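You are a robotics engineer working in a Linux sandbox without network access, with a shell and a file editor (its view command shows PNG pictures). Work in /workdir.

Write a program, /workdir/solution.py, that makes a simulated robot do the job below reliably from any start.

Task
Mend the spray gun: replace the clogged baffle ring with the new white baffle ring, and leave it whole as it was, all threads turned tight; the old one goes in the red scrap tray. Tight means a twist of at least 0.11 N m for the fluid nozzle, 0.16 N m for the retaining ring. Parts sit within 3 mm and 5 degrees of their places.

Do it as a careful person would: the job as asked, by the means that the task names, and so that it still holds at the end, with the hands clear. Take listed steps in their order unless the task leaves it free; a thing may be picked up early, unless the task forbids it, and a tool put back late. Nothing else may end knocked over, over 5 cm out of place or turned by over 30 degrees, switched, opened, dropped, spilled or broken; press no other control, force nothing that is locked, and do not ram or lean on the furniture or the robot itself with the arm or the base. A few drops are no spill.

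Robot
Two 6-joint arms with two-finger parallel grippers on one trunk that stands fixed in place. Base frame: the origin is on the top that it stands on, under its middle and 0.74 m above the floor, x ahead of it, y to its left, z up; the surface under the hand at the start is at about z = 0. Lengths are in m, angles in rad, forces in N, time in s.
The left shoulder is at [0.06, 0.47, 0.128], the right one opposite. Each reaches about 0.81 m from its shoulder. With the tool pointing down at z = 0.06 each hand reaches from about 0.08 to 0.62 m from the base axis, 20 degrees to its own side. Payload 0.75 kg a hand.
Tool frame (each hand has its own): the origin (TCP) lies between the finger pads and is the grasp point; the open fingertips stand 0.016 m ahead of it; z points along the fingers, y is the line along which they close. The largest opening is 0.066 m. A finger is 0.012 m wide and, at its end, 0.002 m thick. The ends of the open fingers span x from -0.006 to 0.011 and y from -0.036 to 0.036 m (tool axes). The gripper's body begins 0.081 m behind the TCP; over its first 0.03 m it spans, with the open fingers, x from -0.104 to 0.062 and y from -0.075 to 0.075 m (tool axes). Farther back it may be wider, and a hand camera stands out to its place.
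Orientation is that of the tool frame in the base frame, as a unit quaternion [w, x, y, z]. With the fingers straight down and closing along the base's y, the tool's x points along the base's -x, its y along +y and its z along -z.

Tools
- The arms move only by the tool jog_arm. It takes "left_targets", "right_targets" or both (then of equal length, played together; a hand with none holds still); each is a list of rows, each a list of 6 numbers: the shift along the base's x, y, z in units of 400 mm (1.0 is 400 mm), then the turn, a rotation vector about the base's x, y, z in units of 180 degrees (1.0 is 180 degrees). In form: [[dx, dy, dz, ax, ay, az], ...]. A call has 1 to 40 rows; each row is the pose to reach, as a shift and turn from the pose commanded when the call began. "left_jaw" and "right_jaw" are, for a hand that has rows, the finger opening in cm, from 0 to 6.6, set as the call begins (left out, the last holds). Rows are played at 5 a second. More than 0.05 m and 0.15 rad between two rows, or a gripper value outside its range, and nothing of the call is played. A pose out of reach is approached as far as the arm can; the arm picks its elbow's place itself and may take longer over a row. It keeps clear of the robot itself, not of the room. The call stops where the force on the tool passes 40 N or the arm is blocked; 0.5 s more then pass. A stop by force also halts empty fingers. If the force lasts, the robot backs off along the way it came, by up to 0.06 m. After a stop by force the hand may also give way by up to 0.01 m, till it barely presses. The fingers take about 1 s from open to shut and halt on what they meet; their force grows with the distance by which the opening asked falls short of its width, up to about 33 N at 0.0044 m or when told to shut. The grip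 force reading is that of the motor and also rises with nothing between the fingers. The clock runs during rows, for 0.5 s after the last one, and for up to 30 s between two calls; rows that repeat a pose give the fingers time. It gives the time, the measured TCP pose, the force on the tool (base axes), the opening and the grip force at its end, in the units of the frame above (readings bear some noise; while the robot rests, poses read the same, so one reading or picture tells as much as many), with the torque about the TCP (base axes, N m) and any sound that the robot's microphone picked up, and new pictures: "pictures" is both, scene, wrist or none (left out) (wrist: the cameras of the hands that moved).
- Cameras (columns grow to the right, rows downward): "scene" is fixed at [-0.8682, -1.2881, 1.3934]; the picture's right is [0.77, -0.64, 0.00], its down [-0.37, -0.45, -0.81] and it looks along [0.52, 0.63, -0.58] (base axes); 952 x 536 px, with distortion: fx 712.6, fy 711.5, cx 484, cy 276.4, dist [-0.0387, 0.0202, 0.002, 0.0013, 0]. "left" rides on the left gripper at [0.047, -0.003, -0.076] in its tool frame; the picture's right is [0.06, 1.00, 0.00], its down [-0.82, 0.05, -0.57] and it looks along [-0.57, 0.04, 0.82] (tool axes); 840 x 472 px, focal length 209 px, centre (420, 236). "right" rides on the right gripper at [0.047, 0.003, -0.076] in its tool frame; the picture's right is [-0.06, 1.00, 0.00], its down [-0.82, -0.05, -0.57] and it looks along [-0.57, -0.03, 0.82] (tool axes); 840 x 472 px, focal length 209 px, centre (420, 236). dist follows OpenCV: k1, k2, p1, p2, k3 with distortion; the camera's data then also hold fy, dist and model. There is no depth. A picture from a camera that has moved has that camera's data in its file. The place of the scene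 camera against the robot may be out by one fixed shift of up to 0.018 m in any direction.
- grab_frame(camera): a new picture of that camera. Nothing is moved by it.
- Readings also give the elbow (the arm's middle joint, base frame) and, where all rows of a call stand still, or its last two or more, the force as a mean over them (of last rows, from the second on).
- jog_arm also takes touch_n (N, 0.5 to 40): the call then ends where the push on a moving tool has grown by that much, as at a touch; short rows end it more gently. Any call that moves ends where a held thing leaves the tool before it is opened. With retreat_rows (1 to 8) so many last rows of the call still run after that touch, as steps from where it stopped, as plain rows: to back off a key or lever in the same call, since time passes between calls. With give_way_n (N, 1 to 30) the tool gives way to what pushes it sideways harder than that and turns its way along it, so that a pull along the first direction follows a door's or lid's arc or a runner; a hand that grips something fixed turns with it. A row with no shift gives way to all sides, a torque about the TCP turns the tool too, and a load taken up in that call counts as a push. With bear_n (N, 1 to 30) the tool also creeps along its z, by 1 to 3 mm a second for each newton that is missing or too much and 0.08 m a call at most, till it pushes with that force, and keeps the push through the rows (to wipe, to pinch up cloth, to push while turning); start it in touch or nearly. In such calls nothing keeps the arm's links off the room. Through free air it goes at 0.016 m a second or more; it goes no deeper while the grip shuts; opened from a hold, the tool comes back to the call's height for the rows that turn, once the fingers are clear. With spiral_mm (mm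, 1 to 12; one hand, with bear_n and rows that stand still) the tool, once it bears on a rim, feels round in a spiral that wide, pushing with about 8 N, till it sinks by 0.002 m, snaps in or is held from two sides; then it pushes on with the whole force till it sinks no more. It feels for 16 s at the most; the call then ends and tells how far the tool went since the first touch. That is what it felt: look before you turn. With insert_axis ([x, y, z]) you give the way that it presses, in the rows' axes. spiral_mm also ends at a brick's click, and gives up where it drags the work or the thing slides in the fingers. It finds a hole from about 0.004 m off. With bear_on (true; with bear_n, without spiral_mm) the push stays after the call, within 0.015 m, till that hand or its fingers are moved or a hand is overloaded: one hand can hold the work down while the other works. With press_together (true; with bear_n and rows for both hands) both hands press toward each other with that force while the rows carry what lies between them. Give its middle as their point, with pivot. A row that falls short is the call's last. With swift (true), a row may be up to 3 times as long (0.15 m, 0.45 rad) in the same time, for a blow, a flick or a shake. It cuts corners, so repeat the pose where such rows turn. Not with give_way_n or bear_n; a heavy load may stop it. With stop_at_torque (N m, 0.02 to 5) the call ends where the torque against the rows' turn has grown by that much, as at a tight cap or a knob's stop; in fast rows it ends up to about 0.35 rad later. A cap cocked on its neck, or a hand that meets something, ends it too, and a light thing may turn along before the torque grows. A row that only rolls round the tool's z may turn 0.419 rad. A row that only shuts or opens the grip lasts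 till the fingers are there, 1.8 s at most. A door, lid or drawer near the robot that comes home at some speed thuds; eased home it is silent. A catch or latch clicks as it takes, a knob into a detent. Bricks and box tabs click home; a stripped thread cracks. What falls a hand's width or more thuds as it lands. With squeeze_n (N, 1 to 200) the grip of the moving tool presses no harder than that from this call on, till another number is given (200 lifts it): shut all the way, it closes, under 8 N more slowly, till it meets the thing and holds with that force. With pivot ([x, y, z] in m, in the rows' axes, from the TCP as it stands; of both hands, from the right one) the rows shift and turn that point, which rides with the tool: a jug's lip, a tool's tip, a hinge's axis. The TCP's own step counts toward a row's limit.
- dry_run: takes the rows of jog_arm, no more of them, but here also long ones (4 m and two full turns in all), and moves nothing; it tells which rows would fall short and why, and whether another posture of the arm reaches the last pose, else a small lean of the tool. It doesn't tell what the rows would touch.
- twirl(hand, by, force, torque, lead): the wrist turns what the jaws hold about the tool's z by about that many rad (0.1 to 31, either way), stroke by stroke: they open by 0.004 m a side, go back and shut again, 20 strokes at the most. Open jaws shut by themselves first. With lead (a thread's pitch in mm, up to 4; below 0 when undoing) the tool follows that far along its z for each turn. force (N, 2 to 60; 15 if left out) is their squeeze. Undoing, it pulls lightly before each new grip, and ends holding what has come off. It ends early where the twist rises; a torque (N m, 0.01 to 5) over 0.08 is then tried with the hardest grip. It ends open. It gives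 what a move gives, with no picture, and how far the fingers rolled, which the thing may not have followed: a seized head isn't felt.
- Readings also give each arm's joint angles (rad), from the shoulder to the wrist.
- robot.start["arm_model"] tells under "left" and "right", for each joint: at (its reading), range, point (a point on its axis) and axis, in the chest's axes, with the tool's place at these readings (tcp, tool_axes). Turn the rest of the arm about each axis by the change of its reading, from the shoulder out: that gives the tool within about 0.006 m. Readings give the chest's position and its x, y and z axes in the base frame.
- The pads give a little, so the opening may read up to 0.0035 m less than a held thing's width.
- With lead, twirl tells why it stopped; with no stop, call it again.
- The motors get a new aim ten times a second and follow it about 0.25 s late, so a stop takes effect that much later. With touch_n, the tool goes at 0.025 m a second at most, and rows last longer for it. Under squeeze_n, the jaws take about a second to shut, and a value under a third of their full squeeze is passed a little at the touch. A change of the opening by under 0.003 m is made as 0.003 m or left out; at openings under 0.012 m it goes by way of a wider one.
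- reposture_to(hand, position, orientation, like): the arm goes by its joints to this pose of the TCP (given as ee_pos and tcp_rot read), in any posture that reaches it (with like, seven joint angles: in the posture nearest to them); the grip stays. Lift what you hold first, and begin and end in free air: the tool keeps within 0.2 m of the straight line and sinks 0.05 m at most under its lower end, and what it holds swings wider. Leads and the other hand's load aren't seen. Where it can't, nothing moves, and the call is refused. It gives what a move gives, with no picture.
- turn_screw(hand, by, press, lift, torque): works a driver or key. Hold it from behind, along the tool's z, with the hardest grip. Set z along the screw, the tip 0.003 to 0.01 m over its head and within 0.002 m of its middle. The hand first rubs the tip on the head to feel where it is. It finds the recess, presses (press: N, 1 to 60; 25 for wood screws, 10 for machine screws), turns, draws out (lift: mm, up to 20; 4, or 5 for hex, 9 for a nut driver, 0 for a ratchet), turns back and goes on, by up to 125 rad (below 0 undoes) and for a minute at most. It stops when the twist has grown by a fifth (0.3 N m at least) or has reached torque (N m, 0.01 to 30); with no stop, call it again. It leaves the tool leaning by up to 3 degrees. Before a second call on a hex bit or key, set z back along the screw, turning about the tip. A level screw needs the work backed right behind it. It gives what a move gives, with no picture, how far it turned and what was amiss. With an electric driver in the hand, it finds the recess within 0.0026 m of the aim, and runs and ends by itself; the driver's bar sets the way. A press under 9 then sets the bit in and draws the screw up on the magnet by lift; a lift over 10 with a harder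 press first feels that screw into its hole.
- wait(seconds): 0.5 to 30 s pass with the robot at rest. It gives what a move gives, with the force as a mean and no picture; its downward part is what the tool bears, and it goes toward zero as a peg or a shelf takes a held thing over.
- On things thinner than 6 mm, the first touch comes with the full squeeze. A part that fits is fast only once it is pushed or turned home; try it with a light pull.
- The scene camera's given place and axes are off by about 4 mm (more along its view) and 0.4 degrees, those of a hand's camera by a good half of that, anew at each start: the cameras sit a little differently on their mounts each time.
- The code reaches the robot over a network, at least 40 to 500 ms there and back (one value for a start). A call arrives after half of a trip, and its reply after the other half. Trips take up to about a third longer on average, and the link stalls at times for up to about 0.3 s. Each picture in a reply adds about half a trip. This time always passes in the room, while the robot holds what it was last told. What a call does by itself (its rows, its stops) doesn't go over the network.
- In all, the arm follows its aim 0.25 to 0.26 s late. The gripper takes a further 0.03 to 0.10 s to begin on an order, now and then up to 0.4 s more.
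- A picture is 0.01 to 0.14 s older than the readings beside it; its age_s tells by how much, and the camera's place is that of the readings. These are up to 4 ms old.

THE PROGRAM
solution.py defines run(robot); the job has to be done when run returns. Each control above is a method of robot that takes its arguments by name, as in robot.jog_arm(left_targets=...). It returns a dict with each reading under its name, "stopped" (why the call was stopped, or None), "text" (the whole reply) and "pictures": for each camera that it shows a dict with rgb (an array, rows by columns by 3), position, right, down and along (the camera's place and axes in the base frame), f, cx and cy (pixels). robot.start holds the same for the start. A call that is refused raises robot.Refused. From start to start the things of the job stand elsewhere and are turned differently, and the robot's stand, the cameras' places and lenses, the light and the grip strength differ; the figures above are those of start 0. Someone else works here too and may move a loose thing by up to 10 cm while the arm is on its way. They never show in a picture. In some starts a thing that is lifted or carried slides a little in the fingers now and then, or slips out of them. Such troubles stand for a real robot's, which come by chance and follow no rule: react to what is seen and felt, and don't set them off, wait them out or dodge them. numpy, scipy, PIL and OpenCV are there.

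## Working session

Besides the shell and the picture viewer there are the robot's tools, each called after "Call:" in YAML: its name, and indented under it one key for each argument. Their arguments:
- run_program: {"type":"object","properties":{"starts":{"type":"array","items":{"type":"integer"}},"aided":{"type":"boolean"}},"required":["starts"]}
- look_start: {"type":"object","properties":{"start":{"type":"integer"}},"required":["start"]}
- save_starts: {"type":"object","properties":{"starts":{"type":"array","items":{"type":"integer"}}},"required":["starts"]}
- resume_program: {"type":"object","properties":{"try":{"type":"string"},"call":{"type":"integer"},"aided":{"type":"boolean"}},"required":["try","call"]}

Start 0 reads:
time: 0.0
left_ee_pos: [0.2804, 0.0685, 0.3035]
left_tcp_rot: [-0.003, 0.003, 1.0, 0.006]
left_wrist_force: [-0.4, 0.0, -0.9]
left_wrist_torque: [0.05, 0.02, 0.03]
left_finger_gap: 0.066
left_grasp_force: 0.1
left_joint angles: [1.068, 0.499, 0.0, 0.585, 0.0, 2.073, 1.063]
left_elbow: [0.1542, 0.2981, 0.3629]
right_ee_pos: [0.305, -0.1781, 0.3046]
right_tcp_rot: [-0.004, -0.003, 1.0, -0.006]
right_wrist_force: [-0.5, 1.0, 1.6]
right_wrist_torque: [0.0, 0.03, 0.03]
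right_finger_gap: 0.066
right_grasp_force: 0.1
right_joint angles: [0.873, 0.127, 0.0, 1.154, 0.0, 1.878, 0.867]
right_elbow: [0.122, -0.396, 0.4179]
chest position: [-0.0001, 0.0001, 0.128]
chest axes: [[1.0, 0.0, 0.0], [0.0, 1.0, 0.0], [0.0, 0.0, 1.0]]
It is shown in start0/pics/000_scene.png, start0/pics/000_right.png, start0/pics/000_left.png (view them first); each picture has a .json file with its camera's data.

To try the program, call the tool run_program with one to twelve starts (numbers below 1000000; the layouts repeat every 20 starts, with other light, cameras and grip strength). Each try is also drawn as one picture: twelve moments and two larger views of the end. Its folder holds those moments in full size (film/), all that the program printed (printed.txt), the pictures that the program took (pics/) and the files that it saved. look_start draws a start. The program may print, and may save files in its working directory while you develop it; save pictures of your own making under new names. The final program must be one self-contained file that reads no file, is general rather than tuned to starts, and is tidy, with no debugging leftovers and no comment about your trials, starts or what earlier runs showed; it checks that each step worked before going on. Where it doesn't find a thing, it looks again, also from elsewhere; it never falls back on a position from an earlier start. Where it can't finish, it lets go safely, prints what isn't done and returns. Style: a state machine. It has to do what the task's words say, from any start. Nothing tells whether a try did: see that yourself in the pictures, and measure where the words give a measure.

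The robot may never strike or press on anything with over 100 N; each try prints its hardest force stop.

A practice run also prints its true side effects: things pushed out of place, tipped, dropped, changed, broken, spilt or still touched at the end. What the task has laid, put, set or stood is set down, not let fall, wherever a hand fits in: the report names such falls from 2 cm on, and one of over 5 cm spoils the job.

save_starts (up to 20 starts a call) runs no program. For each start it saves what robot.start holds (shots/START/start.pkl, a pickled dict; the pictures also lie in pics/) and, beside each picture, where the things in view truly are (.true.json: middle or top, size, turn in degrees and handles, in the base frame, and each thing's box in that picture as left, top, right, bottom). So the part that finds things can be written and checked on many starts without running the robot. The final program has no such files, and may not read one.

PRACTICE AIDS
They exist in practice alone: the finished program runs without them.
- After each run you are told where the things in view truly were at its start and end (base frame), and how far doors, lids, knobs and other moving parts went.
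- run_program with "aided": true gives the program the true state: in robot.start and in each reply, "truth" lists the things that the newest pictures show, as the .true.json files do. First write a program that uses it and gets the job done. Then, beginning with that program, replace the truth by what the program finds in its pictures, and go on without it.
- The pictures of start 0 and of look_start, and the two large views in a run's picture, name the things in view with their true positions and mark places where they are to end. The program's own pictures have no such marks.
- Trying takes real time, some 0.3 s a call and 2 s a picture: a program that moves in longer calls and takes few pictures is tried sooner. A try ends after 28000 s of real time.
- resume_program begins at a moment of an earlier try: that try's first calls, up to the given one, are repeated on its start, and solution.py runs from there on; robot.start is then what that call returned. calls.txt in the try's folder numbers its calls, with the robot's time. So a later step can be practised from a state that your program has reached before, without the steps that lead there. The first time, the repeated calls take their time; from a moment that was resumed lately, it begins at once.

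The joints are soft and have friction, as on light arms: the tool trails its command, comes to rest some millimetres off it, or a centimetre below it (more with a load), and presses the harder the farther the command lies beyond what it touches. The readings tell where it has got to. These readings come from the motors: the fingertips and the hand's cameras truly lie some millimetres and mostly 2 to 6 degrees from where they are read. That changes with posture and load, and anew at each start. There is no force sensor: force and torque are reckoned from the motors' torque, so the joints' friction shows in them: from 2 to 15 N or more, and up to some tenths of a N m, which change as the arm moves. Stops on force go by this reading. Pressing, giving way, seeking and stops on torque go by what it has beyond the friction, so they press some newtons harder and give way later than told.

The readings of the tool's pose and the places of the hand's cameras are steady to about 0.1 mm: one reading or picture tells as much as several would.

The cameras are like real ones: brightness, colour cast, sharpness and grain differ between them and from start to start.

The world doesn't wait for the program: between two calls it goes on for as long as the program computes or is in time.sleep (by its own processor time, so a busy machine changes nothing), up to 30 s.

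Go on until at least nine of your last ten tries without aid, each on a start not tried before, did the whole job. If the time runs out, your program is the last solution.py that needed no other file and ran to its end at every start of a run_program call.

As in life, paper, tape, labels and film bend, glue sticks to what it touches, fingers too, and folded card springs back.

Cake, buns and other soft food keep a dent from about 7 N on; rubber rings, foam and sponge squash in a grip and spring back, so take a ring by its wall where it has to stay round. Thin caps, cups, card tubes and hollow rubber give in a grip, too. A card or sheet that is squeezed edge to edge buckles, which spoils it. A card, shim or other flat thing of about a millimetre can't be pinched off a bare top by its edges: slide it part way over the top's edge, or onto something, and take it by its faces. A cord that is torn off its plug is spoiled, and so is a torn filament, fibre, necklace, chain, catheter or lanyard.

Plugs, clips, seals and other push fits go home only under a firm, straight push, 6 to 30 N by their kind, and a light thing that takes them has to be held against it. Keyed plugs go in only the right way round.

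```bash
cd /workdir; ls -laR . | head -50; cat start0/pics/*.json; nproc; free -g; python3 -V; pip list 2>/dev/null
```

```text
.:
total 16
drwxr-xr-x  4 agent agent 4096 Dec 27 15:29 .
drwxr-xr-x 22 root  root  4096 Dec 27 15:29 ..
drwxr-xr-x  2 agent agent 4096 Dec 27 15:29 pics
drwxr-xr-x  3 agent agent 4096 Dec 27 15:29 start0

./pics:
total 8
drwxr-xr-x 2 agent agent 4096 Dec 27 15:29 .
drwxr-xr-x 4 agent agent 4096 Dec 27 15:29 ..

./start0:
total 12
drwxr-xr-x 3 agent agent 4096 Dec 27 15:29 .
drwxr-xr-x 4 agent agent 4096 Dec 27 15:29 ..
drwxr-xr-x 2 agent agent 4096 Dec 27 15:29 pics

./start0/pics:
total 1964
drwxr-xr-x 2 agent agent   4096 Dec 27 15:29 .
drwxr-xr-x 3 agent agent   4096 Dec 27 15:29 ..
-rw-r--r-- 1 agent agent    198 Jan  1  1970 000_left.json
-rw-r--r-- 1 agent agent 531073 Jan  1  1970 000_left.png
-rw-r--r-- 1 agent agent    200 Jan  1  1970 000_right.json
-rw-r--r-- 1 agent agent 564684 Jan  1  1970 000_right.png
-rw-r--r-- 1 agent agent    277 Jan  1  1970 000_scene.json
-rw-r--r-- 1 agent agent 889313 Jan  1  1970 000_scene.png
{"position": [0.2339, 0.0648, 0.3788], "right": [-0.0553, 0.9984, 0.0135], "down": [0.8209, 0.0377, 0.5699], "along": [0.5685, 0.0426, -0.8216], "f": 208.9, "cx": 420.0, "cy": 236.0, "age_s": 0.075}{"position": [0.2581, -0.1736, 0.3815], "right": [0.0557, 0.9984, -0.0121], "down": [0.8218, -0.0389, 0.5683], "along": [0.567, -0.0416, -0.8227], "f": 208.9, "cx": 420.0, "cy": 236.0, "age_s": 0.086}{"position": [-0.8682, -1.2881, 1.3934], "right": [0.7693, -0.6388, 0.0], "down": [-0.3717, -0.4476, -0.8133], "along": [0.5196, 0.6257, -0.5818], "f": 712.6, "cx": 484.0, "cy": 276.4, "fy": 711.5, "dist": [-0.0387, 0.0202, 0.002, 0.0013, 0], "model": "radial", "age_s": 0.074}2
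               total        used        free      shared  buff/cache   available
Mem:               3           0           3           0           0           3
Swap:              0           0           0
Python 3.13.15
```

View /workdir/start0/pics/000_scene.png

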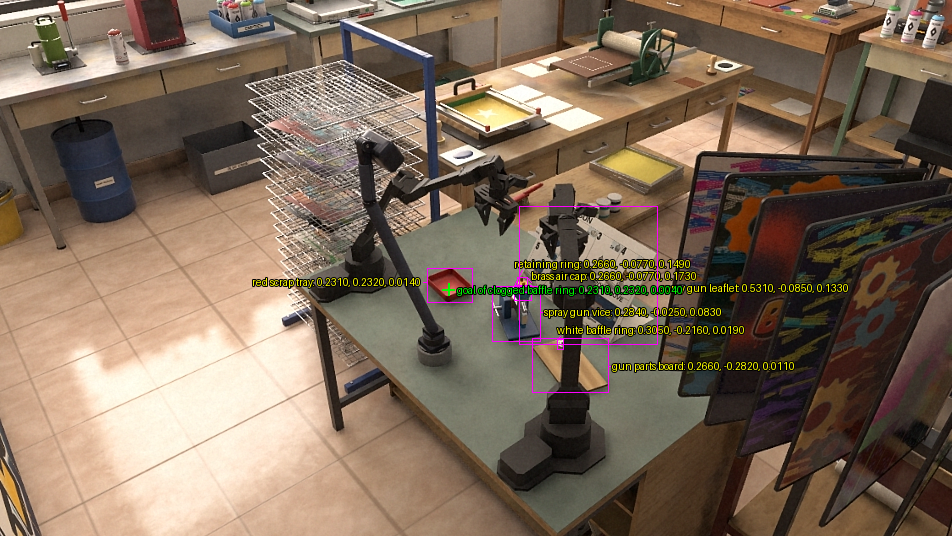

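View /workdir/start0/pics/000_right.png

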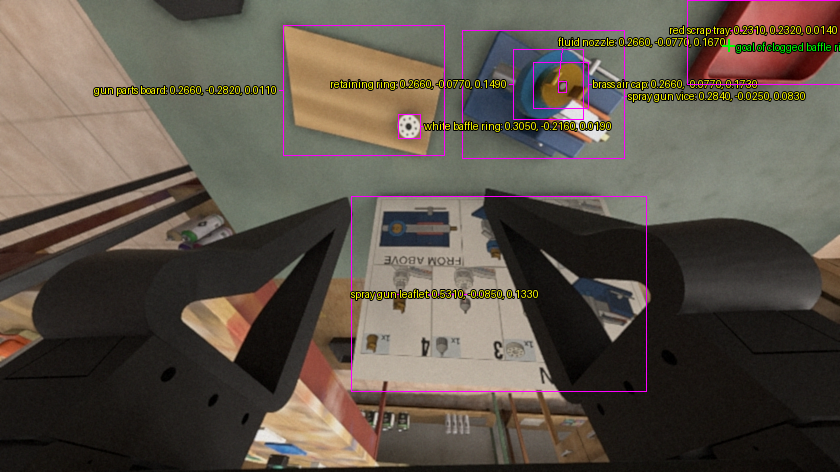

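View /workdir/start0/pics/000_left.png

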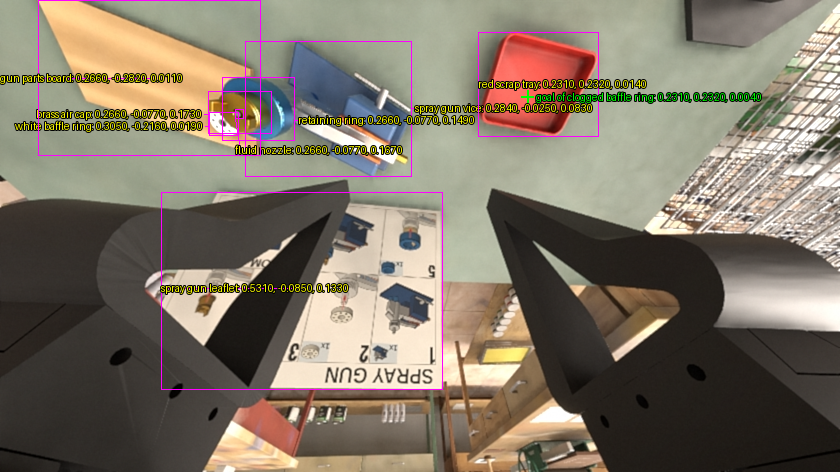

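Call:
save_starts:
  starts: [0,1,2,3,4,5,6,7,8,9,10,11,12,13,14,15,16,17,18,19]

```text
shots/0: start.pkl, pics/000_scene.true.json, pics/000_right.true.json, pics/000_left.true.json
shots/1: start.pkl, pics/000_scene.true.json, pics/000_right.true.json, pics/000_left.true.json
shots/2: start.pkl, pics/000_scene.true.json, pics/000_right.true.json, pics/000_left.true.json
shots/3: start.pkl, pics/000_scene.true.json, pics/000_right.true.json, pics/000_left.true.json
shots/4: start.pkl, pics/000_scene.true.json, pics/000_right.true.json, pics/000_left.true.json
shots/5: start.pkl, pics/000_scene.true.json, pics/000_right.true.json, pics/000_left.true.json
shots/6: start.pkl, pics/000_scene.true.json, pics/000_right.true.json, pics/000_left.true.json
shots/7: start.pkl, pics/000_scene.true.json, pics/000_right.true.json, pics/000_left.true.json
shots/8: start.pkl, pics/000_scene.true.json, pics/000_right.true.json, pics/000_left.true.json
shots/9: start.pkl, pics/000_scene.true.json, pics/000_right.true.json, pics/000_left.true.json
shots/10: start.pkl, pics/000_scene.true.json, pics/000_right.true.json, pics/000_left.true.json
shots/11: start.pkl, pics/000_scene.true.json, pics/000_right.true.json, pics/000_left.true.json
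shots/12: start.pkl, pics/000_scene.true.json, pics/000_right.true.json, pics/000_left.true.json
shots/13: start.pkl, pics/000_scene.true.json, pics/000_right.true.json, pics/000_left.true.json
shots/14: start.pkl, pics/000_scene.true.json, pics/000_right.true.json, pics/000_left.true.json
shots/15: start.pkl, pics/000_scene.true.json, pics/000_right.true.json, pics/000_left.true.json
shots/16: start.pkl, pics/000_scene.true.json, pics/000_right.true.json, pics/000_left.true.json
shots/17: start.pkl, pics/000_scene.true.json, pics/000_right.true.json, pics/000_left.true.json
shots/18: start.pkl, pics/000_scene.true.json, pics/000_right.true.json, pics/000_left.true.json
shots/19: start.pkl, pics/000_scene.true.json, pics/000_right.true.json, pics/000_left.true.json
```

```bash
cd /workdir; ls -R . | head -60; python3 -c "import numpy, scipy, cv2, PIL; print(numpy.__version__, scipy.__version__, cv2.__version__, PIL.__version__)"; python3 -c "import matplotlib" ; df -h .
```

```text
.:
pics
shots
start0

./pics:

./shots:
0
1
10
11
12
13
14
15
16
17
18
19
2
3
4
5
6
7
8
9

./shots/0:
pics
start.pkl

./shots/0/pics:
000_left.json
000_left.png
000_left.true.json
000_right.json
000_right.png
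000_right.true.json
000_scene.json
000_scene.png
000_scene.true.json

./shots/1:
pics
start.pkl

./shots/1/pics:
000_left.json
000_left.png
000_left.true.json
000_right.json
000_right.png
000_right.true.json
000_scene.json
000_scene.png
000_scene.true.json

./shots/10:
2.3.5 1.16.1 4.12.0 12.3.0
Filesystem      Size  Used Avail Use% Mounted on
/dev/vda        252G  1.5G   80G   2% /Traceback (most recent call last):
  File "<string>", line 1, in <module>
    import matplotlib
ModuleNotFoundError: No module named 'matplotlib'
```

```bash
cd /workdir; cat shots/0/pics/000_right.true.json; echo; python3 -c "
import pickle
d=pickle.load(open('shots/0/start.pkl','rb'))
for k,v in d.items():
    if k=='pictures':
        for c,p in v.items(): print(c,{a:(b.shape if hasattr(b,'shape') and a=='rgb' else b) for a,b in p.items()})
    else: print(k,repr(v))
"
python3 - <<'E'
import json
for s in range(20):
    things={}
    for c in ['scene','left','right']:
        t=json.load(open(f'/workdir/shots/{s}/pics/000_{c}.true.json'))
        if s==0 and c=='scene': print(type(t))
    
E
```

```text
{"time_s": 0.0, "things": [{"name": "spray gun vice", "centre": [0.284, -0.025, 0.083], "size": [0.19, 0.114, 0.165], "yaw": -116.0, "tilt": 0, "foot_top_z": [0.0, 0.165], "box": [462, 30, 624, 158]}, {"name": "white baffle ring", "centre": [0.305, -0.216, 0.019], "size": [0.033, 0.033, 0.009], "yaw": -106.0, "tilt": 0, "foot_top_z": [0.014, 0.023], "box": [398, 114, 420, 138]}, {"name": "brass air cap", "centre": [0.266, -0.077, 0.173], "size": [0.033, 0.033, 0.037], "yaw": -116.0, "tilt": 0, "foot_top_z": [0.154, 0.191], "box": [533, 62, 588, 108]}, {"name": "fluid nozzle", "centre": [0.266, -0.077, 0.167], "size": [0.02, 0.02, 0.027], "yaw": -116.0, "tilt": 0, "foot_top_z": [0.154, 0.181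], "box": [558, 81, 566, 92]}, {"name": "retaining ring", "centre": [0.266, -0.077, 0.149], "size": [0.047, 0.047, 0.024], "yaw": -116.0, "tilt": 0, "foot_top_z": [0.137, 0.161], "box": [513, 49, 583, 119]}, {"name": "red scrap tray inside", "top": [0.231, 0.232, 0.004], "size": [0.124, 0.094], "yaw": -95.0}, {"name": "gun parts board", "centre": [0.266, -0.282, 0.011], "size": [0.22, 0.12, 0.021], "yaw": -106.0, "tilt": 0, "foot_top_z": [0.0, 0.021], "box": [283, 25, 444, 155]}, {"name": "spray gun leaflet", "centre": [0.531, -0.085, 0.133], "size": [0.42, 0.193, 0.265], "yaw": -92.0, "tilt": 0, "foot_top_z": [0.0, 0.265], "box": [351, 196, 646, 391]}, {"name": "red scrap tray", "centre": [0.231, 0.232, 0.014], "size": [0.13, 0.1, 0.028], "yaw": -95.0, "tilt": 0, "foot_top_z": [0.0, 0.028], "box": [687, 0, 840, 84]}]}
stopped None
text 'time: 0.0\nleft_ee_pos: [0.2804, 0.0685, 0.3035]\nleft_tcp_rot: [-0.003, 0.003, 1.0, 0.006]\nleft_wrist_force: [-0.4, 0.0, -0.9]\nleft_wrist_torque: [0.05, 0.02, 0.03]\nleft_finger_gap: 0.066\nleft_grasp_force: 0.1\nleft_joint angles: [1.068, 0.499, 0.0, 0.585, 0.0, 2.073, 1.063]\nleft_elbow: [0.1542, 0.2981, 0.3629]\nright_ee_pos: [0.305, -0.1781, 0.3046]\nright_tcp_rot: [-0.004, -0.003, 1.0, -0.006]\nright_wrist_force: [-0.5, 1.0, 1.6]\nright_wrist_torque: [0.0, 0.03, 0.03]\nright_finger_gap: 0.066\nright_grasp_force: 0.1\nright_joint angles: [0.873, 0.127, 0.0, 1.154, 0.0, 1.878, 0.867]\nright_elbow: [0.122, -0.396, 0.4179]\nchest position: [-0.0001, 0.0001, 0.128]\nchest axes: [[1.0, 0.0, 0.0], [0.0, 1.0, 0.0], [0.0, 0.0, 1.0]]'
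time 0.0
left_ee_pos [0.2804, 0.0685, 0.3035]
left_tcp_rot [-0.003, 0.003, 1.0, 0.006]
left_wrist_force [-0.4, 0.0, -0.9]
left_wrist_torque [0.05, 0.02, 0.03]
left_finger_gap 0.066
left_grasp_force 0.1
left_joint angles [1.068, 0.499, 0.0, 0.585, 0.0, 2.073, 1.063]
left_elbow [0.1542, 0.2981, 0.3629]
right_ee_pos [0.305, -0.1781, 0.3046]
right_tcp_rot [-0.004, -0.003, 1.0, -0.006]
right_wrist_force [-0.5, 1.0, 1.6]
right_wrist_torque [0.0, 0.03, 0.03]
right_finger_gap 0.066
right_grasp_force 0.1
right_joint angles [0.873, 0.127, 0.0, 1.154, 0.0, 1.878, 0.867]
right_elbow [0.122, -0.396, 0.4179]
chest position [-0.0001, 0.0001, 0.128]
chest axes [[1.0, 0.0, 0.0], [0.0, 1.0, 0.0], [0.0, 0.0, 1.0]]
scene {'position': array([-0.8682, -1.2881,  1.3934]), 'right': array([ 0.7693, -0.6388,  0.    ]), 'down': array([-0.3717, -0.4476, -0.8133]), 'along': array([ 0.5196,  0.6257, -0.5818]), 'f': 712.6, 'cx': 484.0, 'cy': 276.4, 'fy': 711.5, 'dist': array([-0.0387,  0.0202,  0.002 ,  0.0013,  0.    ]), 'model': 'radial', 'age_s': 0.074, 'rgb': (536, 952, 3)}
right {'position': array([ 0.2581, -0.1736,  0.3815]), 'right': array([ 0.0557,  0.9984, -0.0121]), 'down': array([ 0.8218, -0.0389,  0.5683]), 'along': array([ 0.567 , -0.0416, -0.8227]), 'f': 208.9, 'cx': 420.0, 'cy': 236.0, 'age_s': 0.086, 'rgb': (472, 840, 3)}
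left {'position': array([0.2339, 0.0648, 0.3788]), 'right': array([-0.0553,  0.9984,  0.0135]), 'down': array([0.8209, 0.0377, 0.5699]), 'along': array([ 0.5685,  0.0426, -0.8216]), 'f': 208.9, 'cx': 420.0, 'cy': 236.0, 'age_s': 0.075, 'rgb': (472, 840, 3)}
arm_model {'left': {'at': [1.06849, 0.49864, 0.0, 0.58538, 0.0007, 2.07275, 1.0636], 'range': [[-3.05433, 3.05433], [-1.81514, 1.22173], [0.0, 0.0], [0.03491, 3.10669], [-3.05433, 3.05433], [-1.8326, 2.19911], [-3.05433, 3.05433]], 'point': [[0.06, 0.47, -0.048], [0.06, 0.47, 0.0], [0.06, 0.47, 0.0], [0.1543, 0.2984, 0.235], [0.2394, 0.1435, 0.3286], [0.2819, 0.066, 0.3753], [0.2811, 0.0674, 0.2706]], 'axis': [[0.0, 0.0, -1.0], [0.8765, 0.4814, 0.0], [0.0, 0.0, 0.0], [0.8765, 0.4814, 0.0], [-0.4255, 0.7747, -0.4678], [0.8766, 0.4811, -0.0006], [0.0079, -0.0131, 0.9999]], 'slides': [False, False, False, False, False, False, False], 'tcp': [0.2804, 0.0686, 0.1756], 'tool_axes': [[-1.0, 0.0044, 0.0072], [0.0045, 0.9999, 0.013], [-0.0071, 0.0131, -0.9999]]}, 'right': {'at': [0.87301, 0.12654, 0.0, 1.15331, -0.00017, 1.87728, 0.8676], 'range': [[-3.05433, 3.05433], [-1.81514, 1.22173], [0.0, 0.0], [0.03491, 3.10669], [-3.05433, 3.05433], [-1.8326, 2.19911], [-3.05433, 3.05433]], 'point': [[0.06, -0.47, -0.048], [0.06, -0.47, 0.0], [0.06, -0.47, 0.0], [0.1223, -0.3957, 0.2901], [0.2454, -0.2489, 0.3475], [0.3069, -0.1755, 0.3762], [0.3059, -0.1767, 0.2715]], 'axis': [[0.0, 0.0, 1.0], [-0.7663, 0.6425, 0.0], [0.0, 0.0, 0.0], [-0.7663, 0.6425, 0.0], [0.6155, 0.7341, 0.2869], [-0.7663, 0.6425, -0.0002], [-0.0098, -0.012, -0.9999]], 'slides': [False, False, False, False, False, False, False], 'tcp': [0.3051, -0.1779, 0.1765], 'tool_axes': [[-0.9999, -0.0046, 0.009], [-0.0047, 0.9999, -0.0119], [-0.009, -0.0119, -0.9999]]}}
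<class 'dict'>
```

```bash
cd /workdir; python3 - <<'E'
import json,pickle
for s in range(20):
    things={}
    for c in ['scene','left','right']:
        t=json.load(open(f'/workdir/shots/{s}/pics/000_{c}.true.json'))
        for x in t['things']: things[x['name']]=x
    d=pickle.load(open(f'shots/{s}/start.pkl','rb'))
    print(s, d['left_ee_pos'], d['right_ee_pos'], d['pictures']['left']['f'], d['pictures']['right']['f'])
    for n,x in sorted(things.items()):
        if 'centre' in x: print('   ',n,x['centre'],x['size'],x['yaw'],x['foot_top_z'])
E
python3 - <<'E'
from PIL import Image
import os
os.makedirs('/workdir/v',exist_ok=True)
for c in ['right','left']:
  for k in range(2):
    W=Image.new('RGB',(840*2,260*5))
    for i in range(10):
        im=Image.open(f'/workdir/shots/{k*10+i}/pics/000_{c}.png').crop((0,0,840,260))
        W.paste(im,(840*(i%2),260*(i//2)))
    W.save(f'/workdir/v/{c}{k}.png')
E
```

```text
0 [0.2804, 0.0685, 0.3035] [0.305, -0.1781, 0.3046] 208.9 208.9
    brass air cap [0.266, -0.077, 0.173] [0.033, 0.033, 0.037] -116.0 [0.154, 0.191]
    fluid nozzle [0.266, -0.077, 0.167] [0.02, 0.02, 0.027] -116.0 [0.154, 0.181]
    gun parts board [0.266, -0.282, 0.011] [0.22, 0.12, 0.021] -106.0 [0.0, 0.021]
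    red scrap tray [0.231, 0.232, 0.014] [0.13, 0.1, 0.028] -95.0 [0.0, 0.028]
    retaining ring [0.266, -0.077, 0.149] [0.047, 0.047, 0.024] -116.0 [0.137, 0.161]
    spray gun leaflet [0.531, -0.085, 0.133] [0.42, 0.193, 0.265] -92.0 [0.0, 0.265]
    spray gun vice [0.284, -0.025, 0.083] [0.19, 0.114, 0.165] -116.0 [0.0, 0.165]
    white baffle ring [0.305, -0.216, 0.019] [0.033, 0.033, 0.009] -106.0 [0.014, 0.023]
1 [0.2582, 0.13, 0.3043] [0.2787, -0.0767, 0.3035] 208.9 208.9
    brass air cap [0.223, -0.007, 0.173] [0.033, 0.033, 0.037] -73.0 [0.154, 0.191]
    fluid nozzle [0.223, -0.007, 0.167] [0.02, 0.02, 0.027] -73.0 [0.154, 0.181]
    gun parts board [0.192, -0.277, 0.011] [0.22, 0.12, 0.021] -58.0 [0.0, 0.021]
    red scrap tray [0.134, 0.256, 0.014] [0.13, 0.1, 0.028] -113.0 [0.0, 0.028]
    retaining ring [0.223, -0.007, 0.149] [0.047, 0.047, 0.024] -73.0 [0.137, 0.161]
    spray gun leaflet [0.419, -0.069, 0.133] [0.42, 0.193, 0.265] -91.0 [0.0, 0.265]
    spray gun vice [0.201, 0.043, 0.083] [0.19, 0.114, 0.165] -73.0 [0.0, 0.165]
    white baffle ring [0.169, -0.203, 0.019] [0.033, 0.033, 0.009] -58.0 [0.014, 0.023]
2 [0.3976, 0.4691, 0.3] [0.292, -0.1989, 0.3049] 208.9 208.9
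    brass air cap [0.142, -0.079, 0.173] [0.033, 0.033, 0.037] -106.0 [0.154, 0.191]
    gun parts board [0.243, -0.269, 0.011] [0.22, 0.12, 0.021] -92.0 [0.0, 0.021]
    red scrap tray [0.276, 0.223, 0.014] [0.13, 0.1, 0.028] -129.0 [0.0, 0.028]
    retaining ring [0.142, -0.079, 0.149] [0.047, 0.047, 0.024] -106.0 [0.137, 0.161]
    spray gun leaflet [0.492, -0.142, 0.133] [0.42, 0.193, 0.265] -103.0 [0.0, 0.265]
    spray gun vice [0.15, -0.024, 0.083] [0.19, 0.114, 0.165] -106.0 [0.0, 0.165]
    white baffle ring [0.266, -0.195, 0.019] [0.033, 0.033, 0.009] -92.0 [0.014, 0.023]
3 [0.3041, 0.1807, 0.3043] [0.3009, -0.4703, 0.3251] 208.9 208.9
    brass air cap [0.218, 0.025, 0.173] [0.033, 0.033, 0.037] -111.0 [0.154, 0.191]Traceback (most recent call last):
  File "<stdin>", line 10, in <module>
KeyError: 'size'
```

View /workdir/v/right0.png

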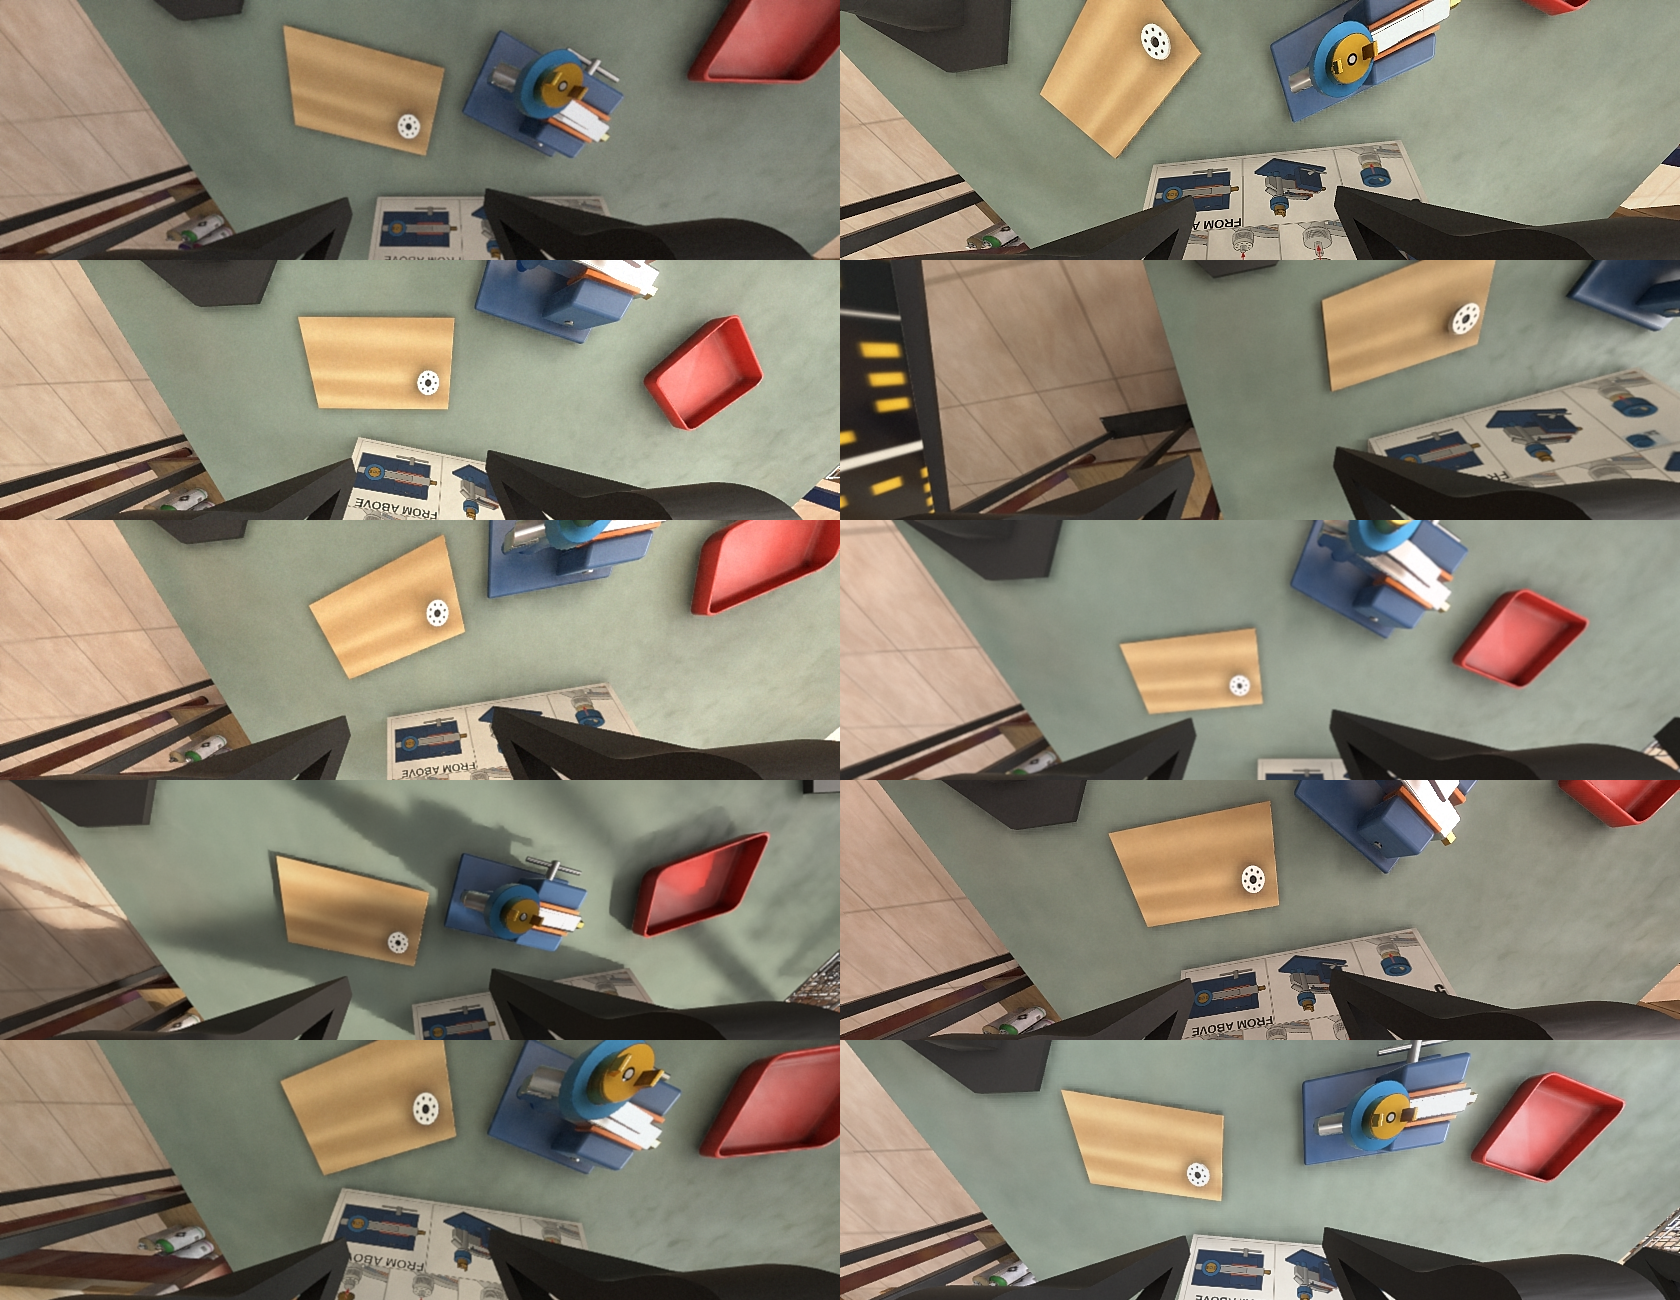

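```bash
cd /workdir; python3 - <<'E'
import json,pickle
for s in range(20):
    things={}
    for c in ['scene','left','right']:
        t=json.load(open(f'/workdir/shots/{s}/pics/000_{c}.true.json'))
        for x in t['things']:
            if 'size' in x or x['name'] not in things: things[x['name']]=x
    d=pickle.load(open(f'shots/{s}/start.pkl','rb'))
    o=f"{s:2d} L{d['left_ee_pos'][:2]} R{d['right_ee_pos'][:2]} "
    for n in ['retaining ring','gun parts board','white baffle ring','red scrap tray','spray gun leaflet']:
        x=things.get(n)
        o+= f"| {x['centre'][0]:.3f} {x['centre'][1]:.3f} {x.get('yaw')} " if x else '| none'
    print(o, [n for n in things if 'size' not in things[n]], things['retaining ring'].get('foot_top_z'), d['pictures']['scene']['position'], d['pictures']['right']['f'])
E
grep -l clogged shots/*/pics/*.true.json | head; cat shots/3/pics/000_scene.true.json
```

```text
 0 L[0.2804, 0.0685] R[0.305, -0.1781] | 0.266 -0.077 -116.0 | 0.266 -0.282 -106.0 | 0.305 -0.216 -106.0 | 0.231 0.232 -95.0 | 0.531 -0.085 -92.0  [] [0.137, 0.161] [-0.8682 -1.2881  1.3934] 208.9
 1 L[0.2582, 0.13] R[0.2787, -0.0767] | 0.223 -0.007 -73.0 | 0.192 -0.277 -58.0 | 0.169 -0.203 -58.0 | 0.134 0.256 -113.0 | 0.419 -0.069 -91.0  [] [0.137, 0.161] [-0.3977  0.7184  1.0454] 208.9
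 2 L[0.3976, 0.4691] R[0.292, -0.1989] | 0.142 -0.079 -106.0 | 0.243 -0.269 -92.0 | 0.266 -0.195 -92.0 | 0.276 0.223 -129.0 | 0.492 -0.142 -103.0  [] [0.137, 0.161] [-0.3007 -0.2603  0.8838] 208.9
 3 L[0.3041, 0.1807] R[0.3009, -0.4703] | 0.218 0.025 -111.0 | 0.247 -0.251 -81.0 | 0.255 -0.173 -81.0 | 0.219 0.304 -120.0 | 0.483 -0.053 -82.0  ['first print browser page', 'second print browser page'] [0.137, 0.161] [-0.4295  0.39    0.7521] 208.9
 4 L[0.2693, 0.1041] R[0.3038, -0.1804] | 0.201 -0.050 -85.0 | 0.269 -0.240 -73.0 | 0.267 -0.162 -73.0 | 0.229 0.269 -67.0 | 0.511 -0.049 -84.0  [] [0.137, 0.161] [-0.1371 -0.3993  0.8414] 208.9
 5 L[0.2719, 0.0978] R[0.2622, -0.1211] | 0.158 -0.031 -115.0 | 0.301 -0.244 -87.0 | 0.316 -0.168 -87.0 | 0.270 0.254 -110.0 | 0.584 0.062 -92.0  [] [0.137, 0.161] [-0.3746  0.8422  1.4438] 208.9
 6 L[0.3095, 0.1706] R[0.2779, -0.079] | 0.264 0.016 -104.0 | 0.285 -0.178 -104.0 | 0.322 -0.110 -104.0 | 0.264 0.339 -72.0 | 0.517 0.127 -81.0  [] [0.137, 0.161] [-0.2935  0.6041  1.1356] 208.9
 7 L[0.3009, 0.4704] R[0.2923, -0.1982] | 0.148 -0.079 -126.0 | 0.233 -0.276 -87.0 | 0.250 -0.200 -87.0 | 0.172 0.266 -116.0 | 0.458 -0.135 -86.0  [] [0.137, 0.161] [-0.1509 -0.4929  0.8683] 208.9
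 8 L[0.2757, 0.0849] R[0.2996, -0.1866] | 0.226 -0.065 -106.0 | 0.237 -0.282 -74.0 | 0.236 -0.205 -74.0 | 0.224 0.240 -82.0 | 0.461 -0.146 -96.0  [] [0.137, 0.161] [-0.3321 -0.4663  0.6514] 208.9
 9 L[0.2734, 0.0923] R[0.2614, -0.1227] | 0.210 -0.021 -83.0 | 0.238 -0.293 -99.0 | 0.270 -0.223 -99.0 | 0.232 0.271 -106.0 | 0.496 -0.059 -97.0  [] [0.137, 0.161] [-0.359  -0.4185  0.6066] 208.9
10 L[0.3004, 0.4705] R[0.2954, -0.2959] | 0.239 -0.148 -106.0 | 0.223 -0.339 -73.0 | 0.220 -0.261 -73.0 | 0.261 0.216 -70.0 | 0.460 -0.124 -87.0  [] [0.137, 0.161] [-0.3794  0.5712  0.7205] 208.9
11 L[0.31, 0.1698] R[0.2624, -0.1209] | 0.272 -0.027 -89.0 | 0.288 -0.235 -96.0 | 0.315 -0.162 -96.0 | 0.303 0.315 -112.0 | 0.529 -0.114 -103.0  [] [0.137, 0.161] [-0.2485  0.9258  1.4664] 208.9
12 L[0.301, 0.4697] R[0.2981, -0.1894] | 0.263 -0.074 -114.0 | 0.285 -0.324 -125.0 | 0.344 -0.273 -125.0 | 0.343 0.198 -85.0 | 0.565 -0.177 -90.0  [] [0.137, 0.161] [-1.0333 -1.3543  1.2575] 208.9
13 L[0.3975, 0.4693] R[0.2791, -0.2165] | 0.200 -0.080 -102.0 | 0.300 -0.295 -90.0 | 0.320 -0.220 -90.0 | 0.258 0.225 -113.0 | 0.524 -0.022 -76.0  [] [0.137, 0.161] [-0.1996  0.4166  0.9048] 208.9
14 L[0.2819, 0.0607] R[0.2994, -0.1876] | 0.267 -0.100 -53.0 | 0.300 -0.295 -90.0 | 0.320 -0.220 -90.0 | 0.279 0.224 -83.0 | 0.517 -0.115 -79.0  [] [0.137, 0.161] [-0.4571  0.5715  1.0253] 208.9
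15 L[0.3179, 0.2716] R[0.3004, -0.4702] | 0.226 0.057 -142.0 | 0.311 -0.232 -93.0 | 0.336 -0.159 -93.0 | 0.253 0.297 -86.0 | 0.562 0.060 -92.0  ['first print browser page', 'second print browser page'] [0.137, 0.161] [-0.0326 -0.7734  0.7114] 208.9
16 L[0.2619, 0.1226] R[0.301, -0.1857] | 0.298 -0.056 -106.0 | 0.314 -0.262 -106.0 | 0.355 -0.195 -106.0 | 0.299 0.284 -95.0 | 0.539 -0.115 -93.0  [] [0.137, 0.161] [-0.2621 -0.5313  1.1194] 208.9
17 L[0.271, 0.0986] R[0.3039, -0.1799] | 0.274 -0.045 -62.0 | 0.309 -0.271 -96.0 | 0.337 -0.198 -96.0 | 0.286 0.210 -83.0 | 0.509 -0.115 -87.0  [] [0.137, 0.161] [-0.1297 -0.4116  0.8453] 208.9
18 L[0.3009, 0.4696] R[0.2964, -0.1918] | 0.235 -0.079 -130.0 | 0.244 -0.330 -102.0 | 0.279 -0.261 -102.0 | 0.273 0.189 -108.0 | 0.520 -0.009 -87.0  [] [0.137, 0.161] [-0.3639  0.9435  0.8735] 208.9
19 L[0.284, 0.055] R[0.306, -0.1769] | 0.250 -0.086 -68.0 | 0.296 -0.288 -93.0 | 0.320 -0.214 -93.0 | 0.226 0.234 -107.0 | 0.463 0.064 -80.0  [] [0.137, 0.161] [-0.1764 -0.5629  0.636 ] 208.9
{"time_s": 0.0, "things": [{"name": "spray gun vice", "centre": [0.232, 0.079, 0.083], "size": [0.19, 0.114, 0.165], "yaw": -111.0, "tilt": 0, "foot_top_z": [0.0, 0.165], "box": [385, 301, 523, 398]}, {"name": "white baffle ring", "centre": [0.255, -0.173, 0.019], "size": [0.033, 0.033, 0.009], "yaw": -81.0, "tilt": 0, "foot_top_z": [0.014, 0.023], "box": [576, 291, 597, 308]}, {"name": "brass air cap", "centre": [0.218, 0.025, 0.173], "size": [0.033, 0.033, 0.037], "yaw": -111.0, "tilt": 0, "foot_top_z": [0.154, 0.191], "box": [480, 259, 501, 287]}, {"name": "fluid nozzle", "centre": [0.218, 0.025, 0.167], "size": [0.02, 0.02, 0.027], "yaw": -111.0, "tilt": 0, "foot_top_z": [0.154, 0.181]}, {"name": "retaining ring", "centre": [0.218, 0.025, 0.149], "size": [0.047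, 0.047, 0.024], "yaw": -111.0, "tilt": 0, "foot_top_z": [0.137, 0.161], "box": [473, 271, 509, 304]}, {"name": "red scrap tray inside", "top": [0.219, 0.304, 0.004], "size": [0.124, 0.094], "yaw": -120.0}, {"name": "first print browser page", "centre": [0.313, -0.692, 0.553], "handles": [[0.185, -0.568, 0.55]], "moves": "turns", "axis": [0.0, 0.0, 1.0], "pivot": [0.448, -0.823, 0.56], "now": -44.0, "shut_open": [-55.0, 55.0], "box": [807, -4, 843, 110]}, {"name": "red scrap tray", "centre": [0.219, 0.304, 0.014], "size": [0.13, 0.1, 0.028], "yaw": -120.0, "tilt": 0, "foot_top_z": [0.0, 0.028], "box": [248, 397, 361, 469]}, {"name": "second print browser page", "centre": [0.296, -0.757, 0.553], "handles": [[0.152, -0.652, 0.55]], "moves": "turns", "axis": [0.0, 0.0, 1.0], "pivot": [0.448, -0.868, 0.56], "now": -36.0, "shut_open": [-55.0, 55.0], "box": [858, -4, 936, 106]}, {"name": "spray gun leaflet", "centre": [0.483, -0.053, 0.133], "size": [0.42, 0.193, 0.265], "yaw": -82.0, "tilt": 0, "foot_top_z": [0.0, 0.265], "box": [309, 76, 578, 335]}, {"name": "gun parts board", "centre": [0.247, -0.251, 0.011], "size": [0.22, 0.12, 0.021], "yaw": -81.0, "tilt": 0, "foot_top_z": [0.0, 0.021], "box": [553, 251, 676, 343]}]}
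```

```bash
cd /workdir; python3 - <<'E'
from PIL import Image
import json
W=Image.new('RGB',(1600,1200))
for i,s in enumerate([8,9,19,15]):
    t=json.load(open(f'shots/{s}/pics/000_scene.true.json'))
    b=[x for x in t['things'] if x['name']=='spray gun leaflet'][0]['box']
    im=Image.open(f'shots/{s}/pics/000_scene.png')
    print(b,im.size)
    c=im.crop((b[0]-20,b[1]-10,b[2]+20,b[3]+60))
    k=min(800/c.size[0],600/c.size[1])
    W.paste(c.resize((int(c.size[0]*k),int(c.size[1]*k)),Image.LANCZOS),(800*(i%2),600*(i//2)))
W.save('v/a.png')
E
```

```text
[557, 145, 880, 491] (952, 536)
[534, 140, 861, 445] (952, 536)
[492, 106, 766, 424] (952, 536)
[529, 135, 755, 421] (952, 536)
```

View /workdir/v/a.png

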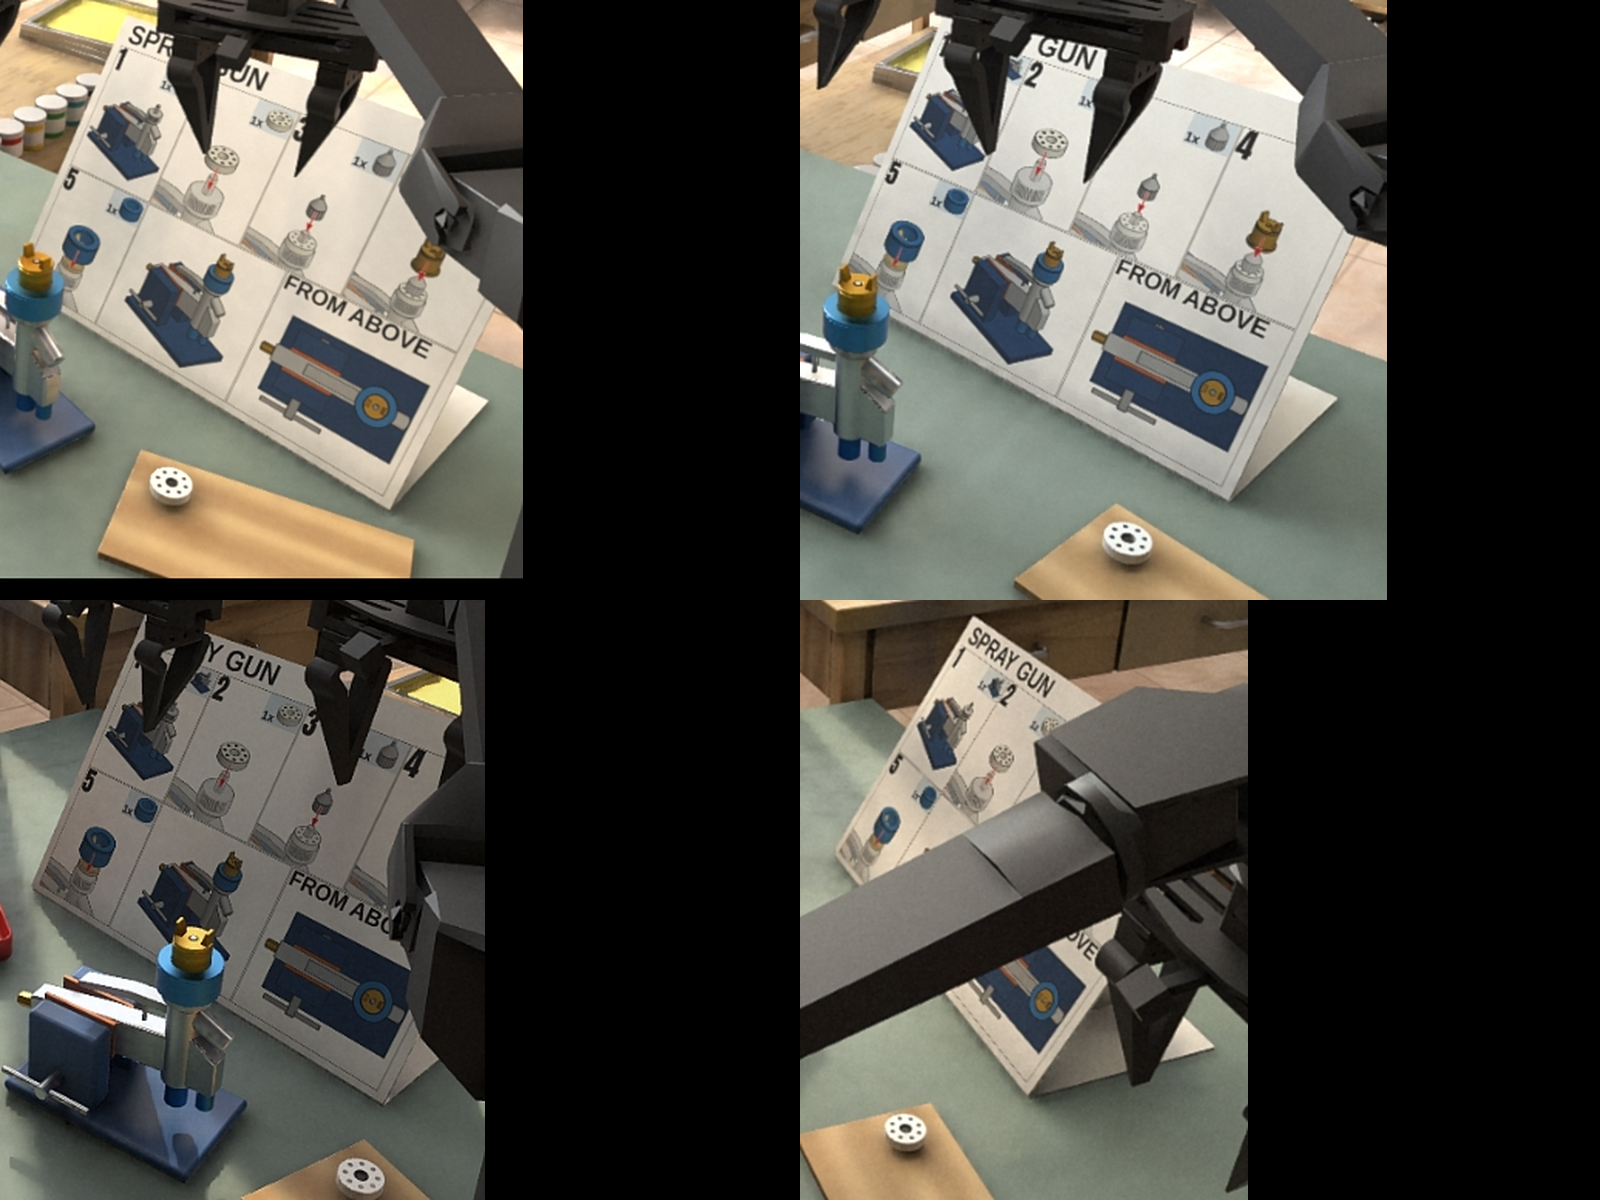

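```bash
mkdir -p /workdir/dev; cd /workdir; cat > dev/lib0.py <<'E'
import numpy as np, pickle, json, time
from scipy.spatial.transform import Rotation as Rot
DOWN=np.array([[-1.,0,0],[0,1,0],[0,0,-1]])
def q2R(q): return Rot.from_quat([q[1],q[2],q[3],q[0]]).as_matrix()
def Rz(a): return Rot.from_rotvec([0,0,a]).as_matrix()
def Ry(a): return Rot.from_rotvec([0,a,0]).as_matrix()
class Dev:
    def __init__(s,robot):
        s.r=robot; s.last=robot.start; s.log=[]; s.keep('start',robot.start)
    def keep(s,tag,rep):
        s.last=rep
        d={k:v for k,v in rep.items() if k!='pictures'}
        d['pictures']={c:{k:v for k,v in p.items()} for c,p in rep.get('pictures',{}).items()} if rep.get('pictures') else {}
        d['tag']=tag
        s.log.append(d)
    def save(s): pickle.dump(s.log,open('log.pkl','wb'))
    def pose(s,h): return np.array(s.last[h+'_ee_pos']),q2R(s.last[h+'_tcp_rot'])
    def rel(s,h,dp,rv=(0,0,0),step=0.03,rstep=0.12,hold=0,tag='',**kw):
        dp=np.array(dp,float); rv=np.array(rv,float)
        n=max(1,int(np.ceil(max(np.linalg.norm(dp)/step,np.linalg.norm(rv)/rstep))))
        rows=[list(dp*(i/n)/0.4)+list(rv*(i/n)/np.pi) for i in range(1,n+1)]
        rows+= [rows[-1]]*hold
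        if 'jaw' in kw: kw[h+'_jaw']=kw.pop('jaw')
        rep=s.r.jog_arm(**{h+'_targets':[[float(x) for x in r] for r in rows]},**kw)
        s.keep(tag,rep); return rep
    def goto(s,h,p,R=None,**kw):
        p0,R0=s.pose(h)
        rv=Rot.from_matrix(R@R0.T).as_rotvec() if R is not None else np.zeros(3)
        return s.rel(h,np.array(p)-p0,rv,**kw)
    def show(s,h,t=''):
        p,R=s.pose(h); l=s.last
        print(t,'t',l['time'],p,np.round(np.degrees(Rot.from_matrix(R@DOWN.T).as_rotvec()),2),'F',l[h+'_wrist_force'],'T',l[h+'_wrist_torque'],'gap',l[h+'_finger_gap'],l[h+'_grasp_force'],l['stopped'])
E
cat > dev/e1.py <<'E'
def run(robot):
    d=Dev(robot)
    print(robot.start['truth'])
    tr={t['name']:t for t in (robot.start['truth'] if isinstance(robot.start['truth'],list) else robot.start['truth']['things'])}
    g=np.array(tr['retaining ring']['centre'])
    d.goto('left',[0.25,0.35,0.3]); d.show('left')
    print(d.last['text'])
    h='right'
    for z in [0.3,0.25,0.22]:
        d.goto(h,[g[0],g[1],z],DOWN); d.show(h)
        d.goto(h,[g[0],g[1],z],DOWN,pictures='wrist',tag='top'); d.show(h)
    print(d.last['text']); print(d.last['truth'])
    for a in [45,90,0,-45,-90,0]:
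        d.goto(h,[g[0],g[1],0.22],Rz(np.radians(a))@DOWN,pictures='wrist',tag='yaw'); d.show(h)
    # small steps
    for i in range(8):
        d.rel(h,[0.001,0,0]); d.show(h,'dx')
    for i in range(8):
        d.rel(h,[-0.001,0,0]); d.show(h,'-dx')
    for i in range(8):
        d.rel(h,[0,0.001,0]); d.show(h,'dy')
    for i in range(8):
        d.rel(h,[0,-0.001,0]); d.show(h,'-dy')
    for i in range(8):
        d.rel(h,[0,0,0.001]); d.show(h,'dz')
    for i in range(8):
        d.rel(h,[0,0,-0.001]); d.show(h,'-dz')
    for j in [5,4,3,2,1,0,6.6]:
        d.rel(h,[0,0,0],jaw=j,pictures='wrist',tag='jaw'); d.show(h,'jaw')
    d.goto(h,[g[0]-0.06,g[1]-0.06,0.25],DOWN)
    d.goto(h,[g[0]-0.035,g[1]-0.05,0.2],Rz(0.9)@Ry(-0.6)@DOWN,pictures='both',tag='side'); d.show(h)
    d.save()
E
cat dev/lib0.py dev/e1.py > solution.py
```

```text
(no output)
```

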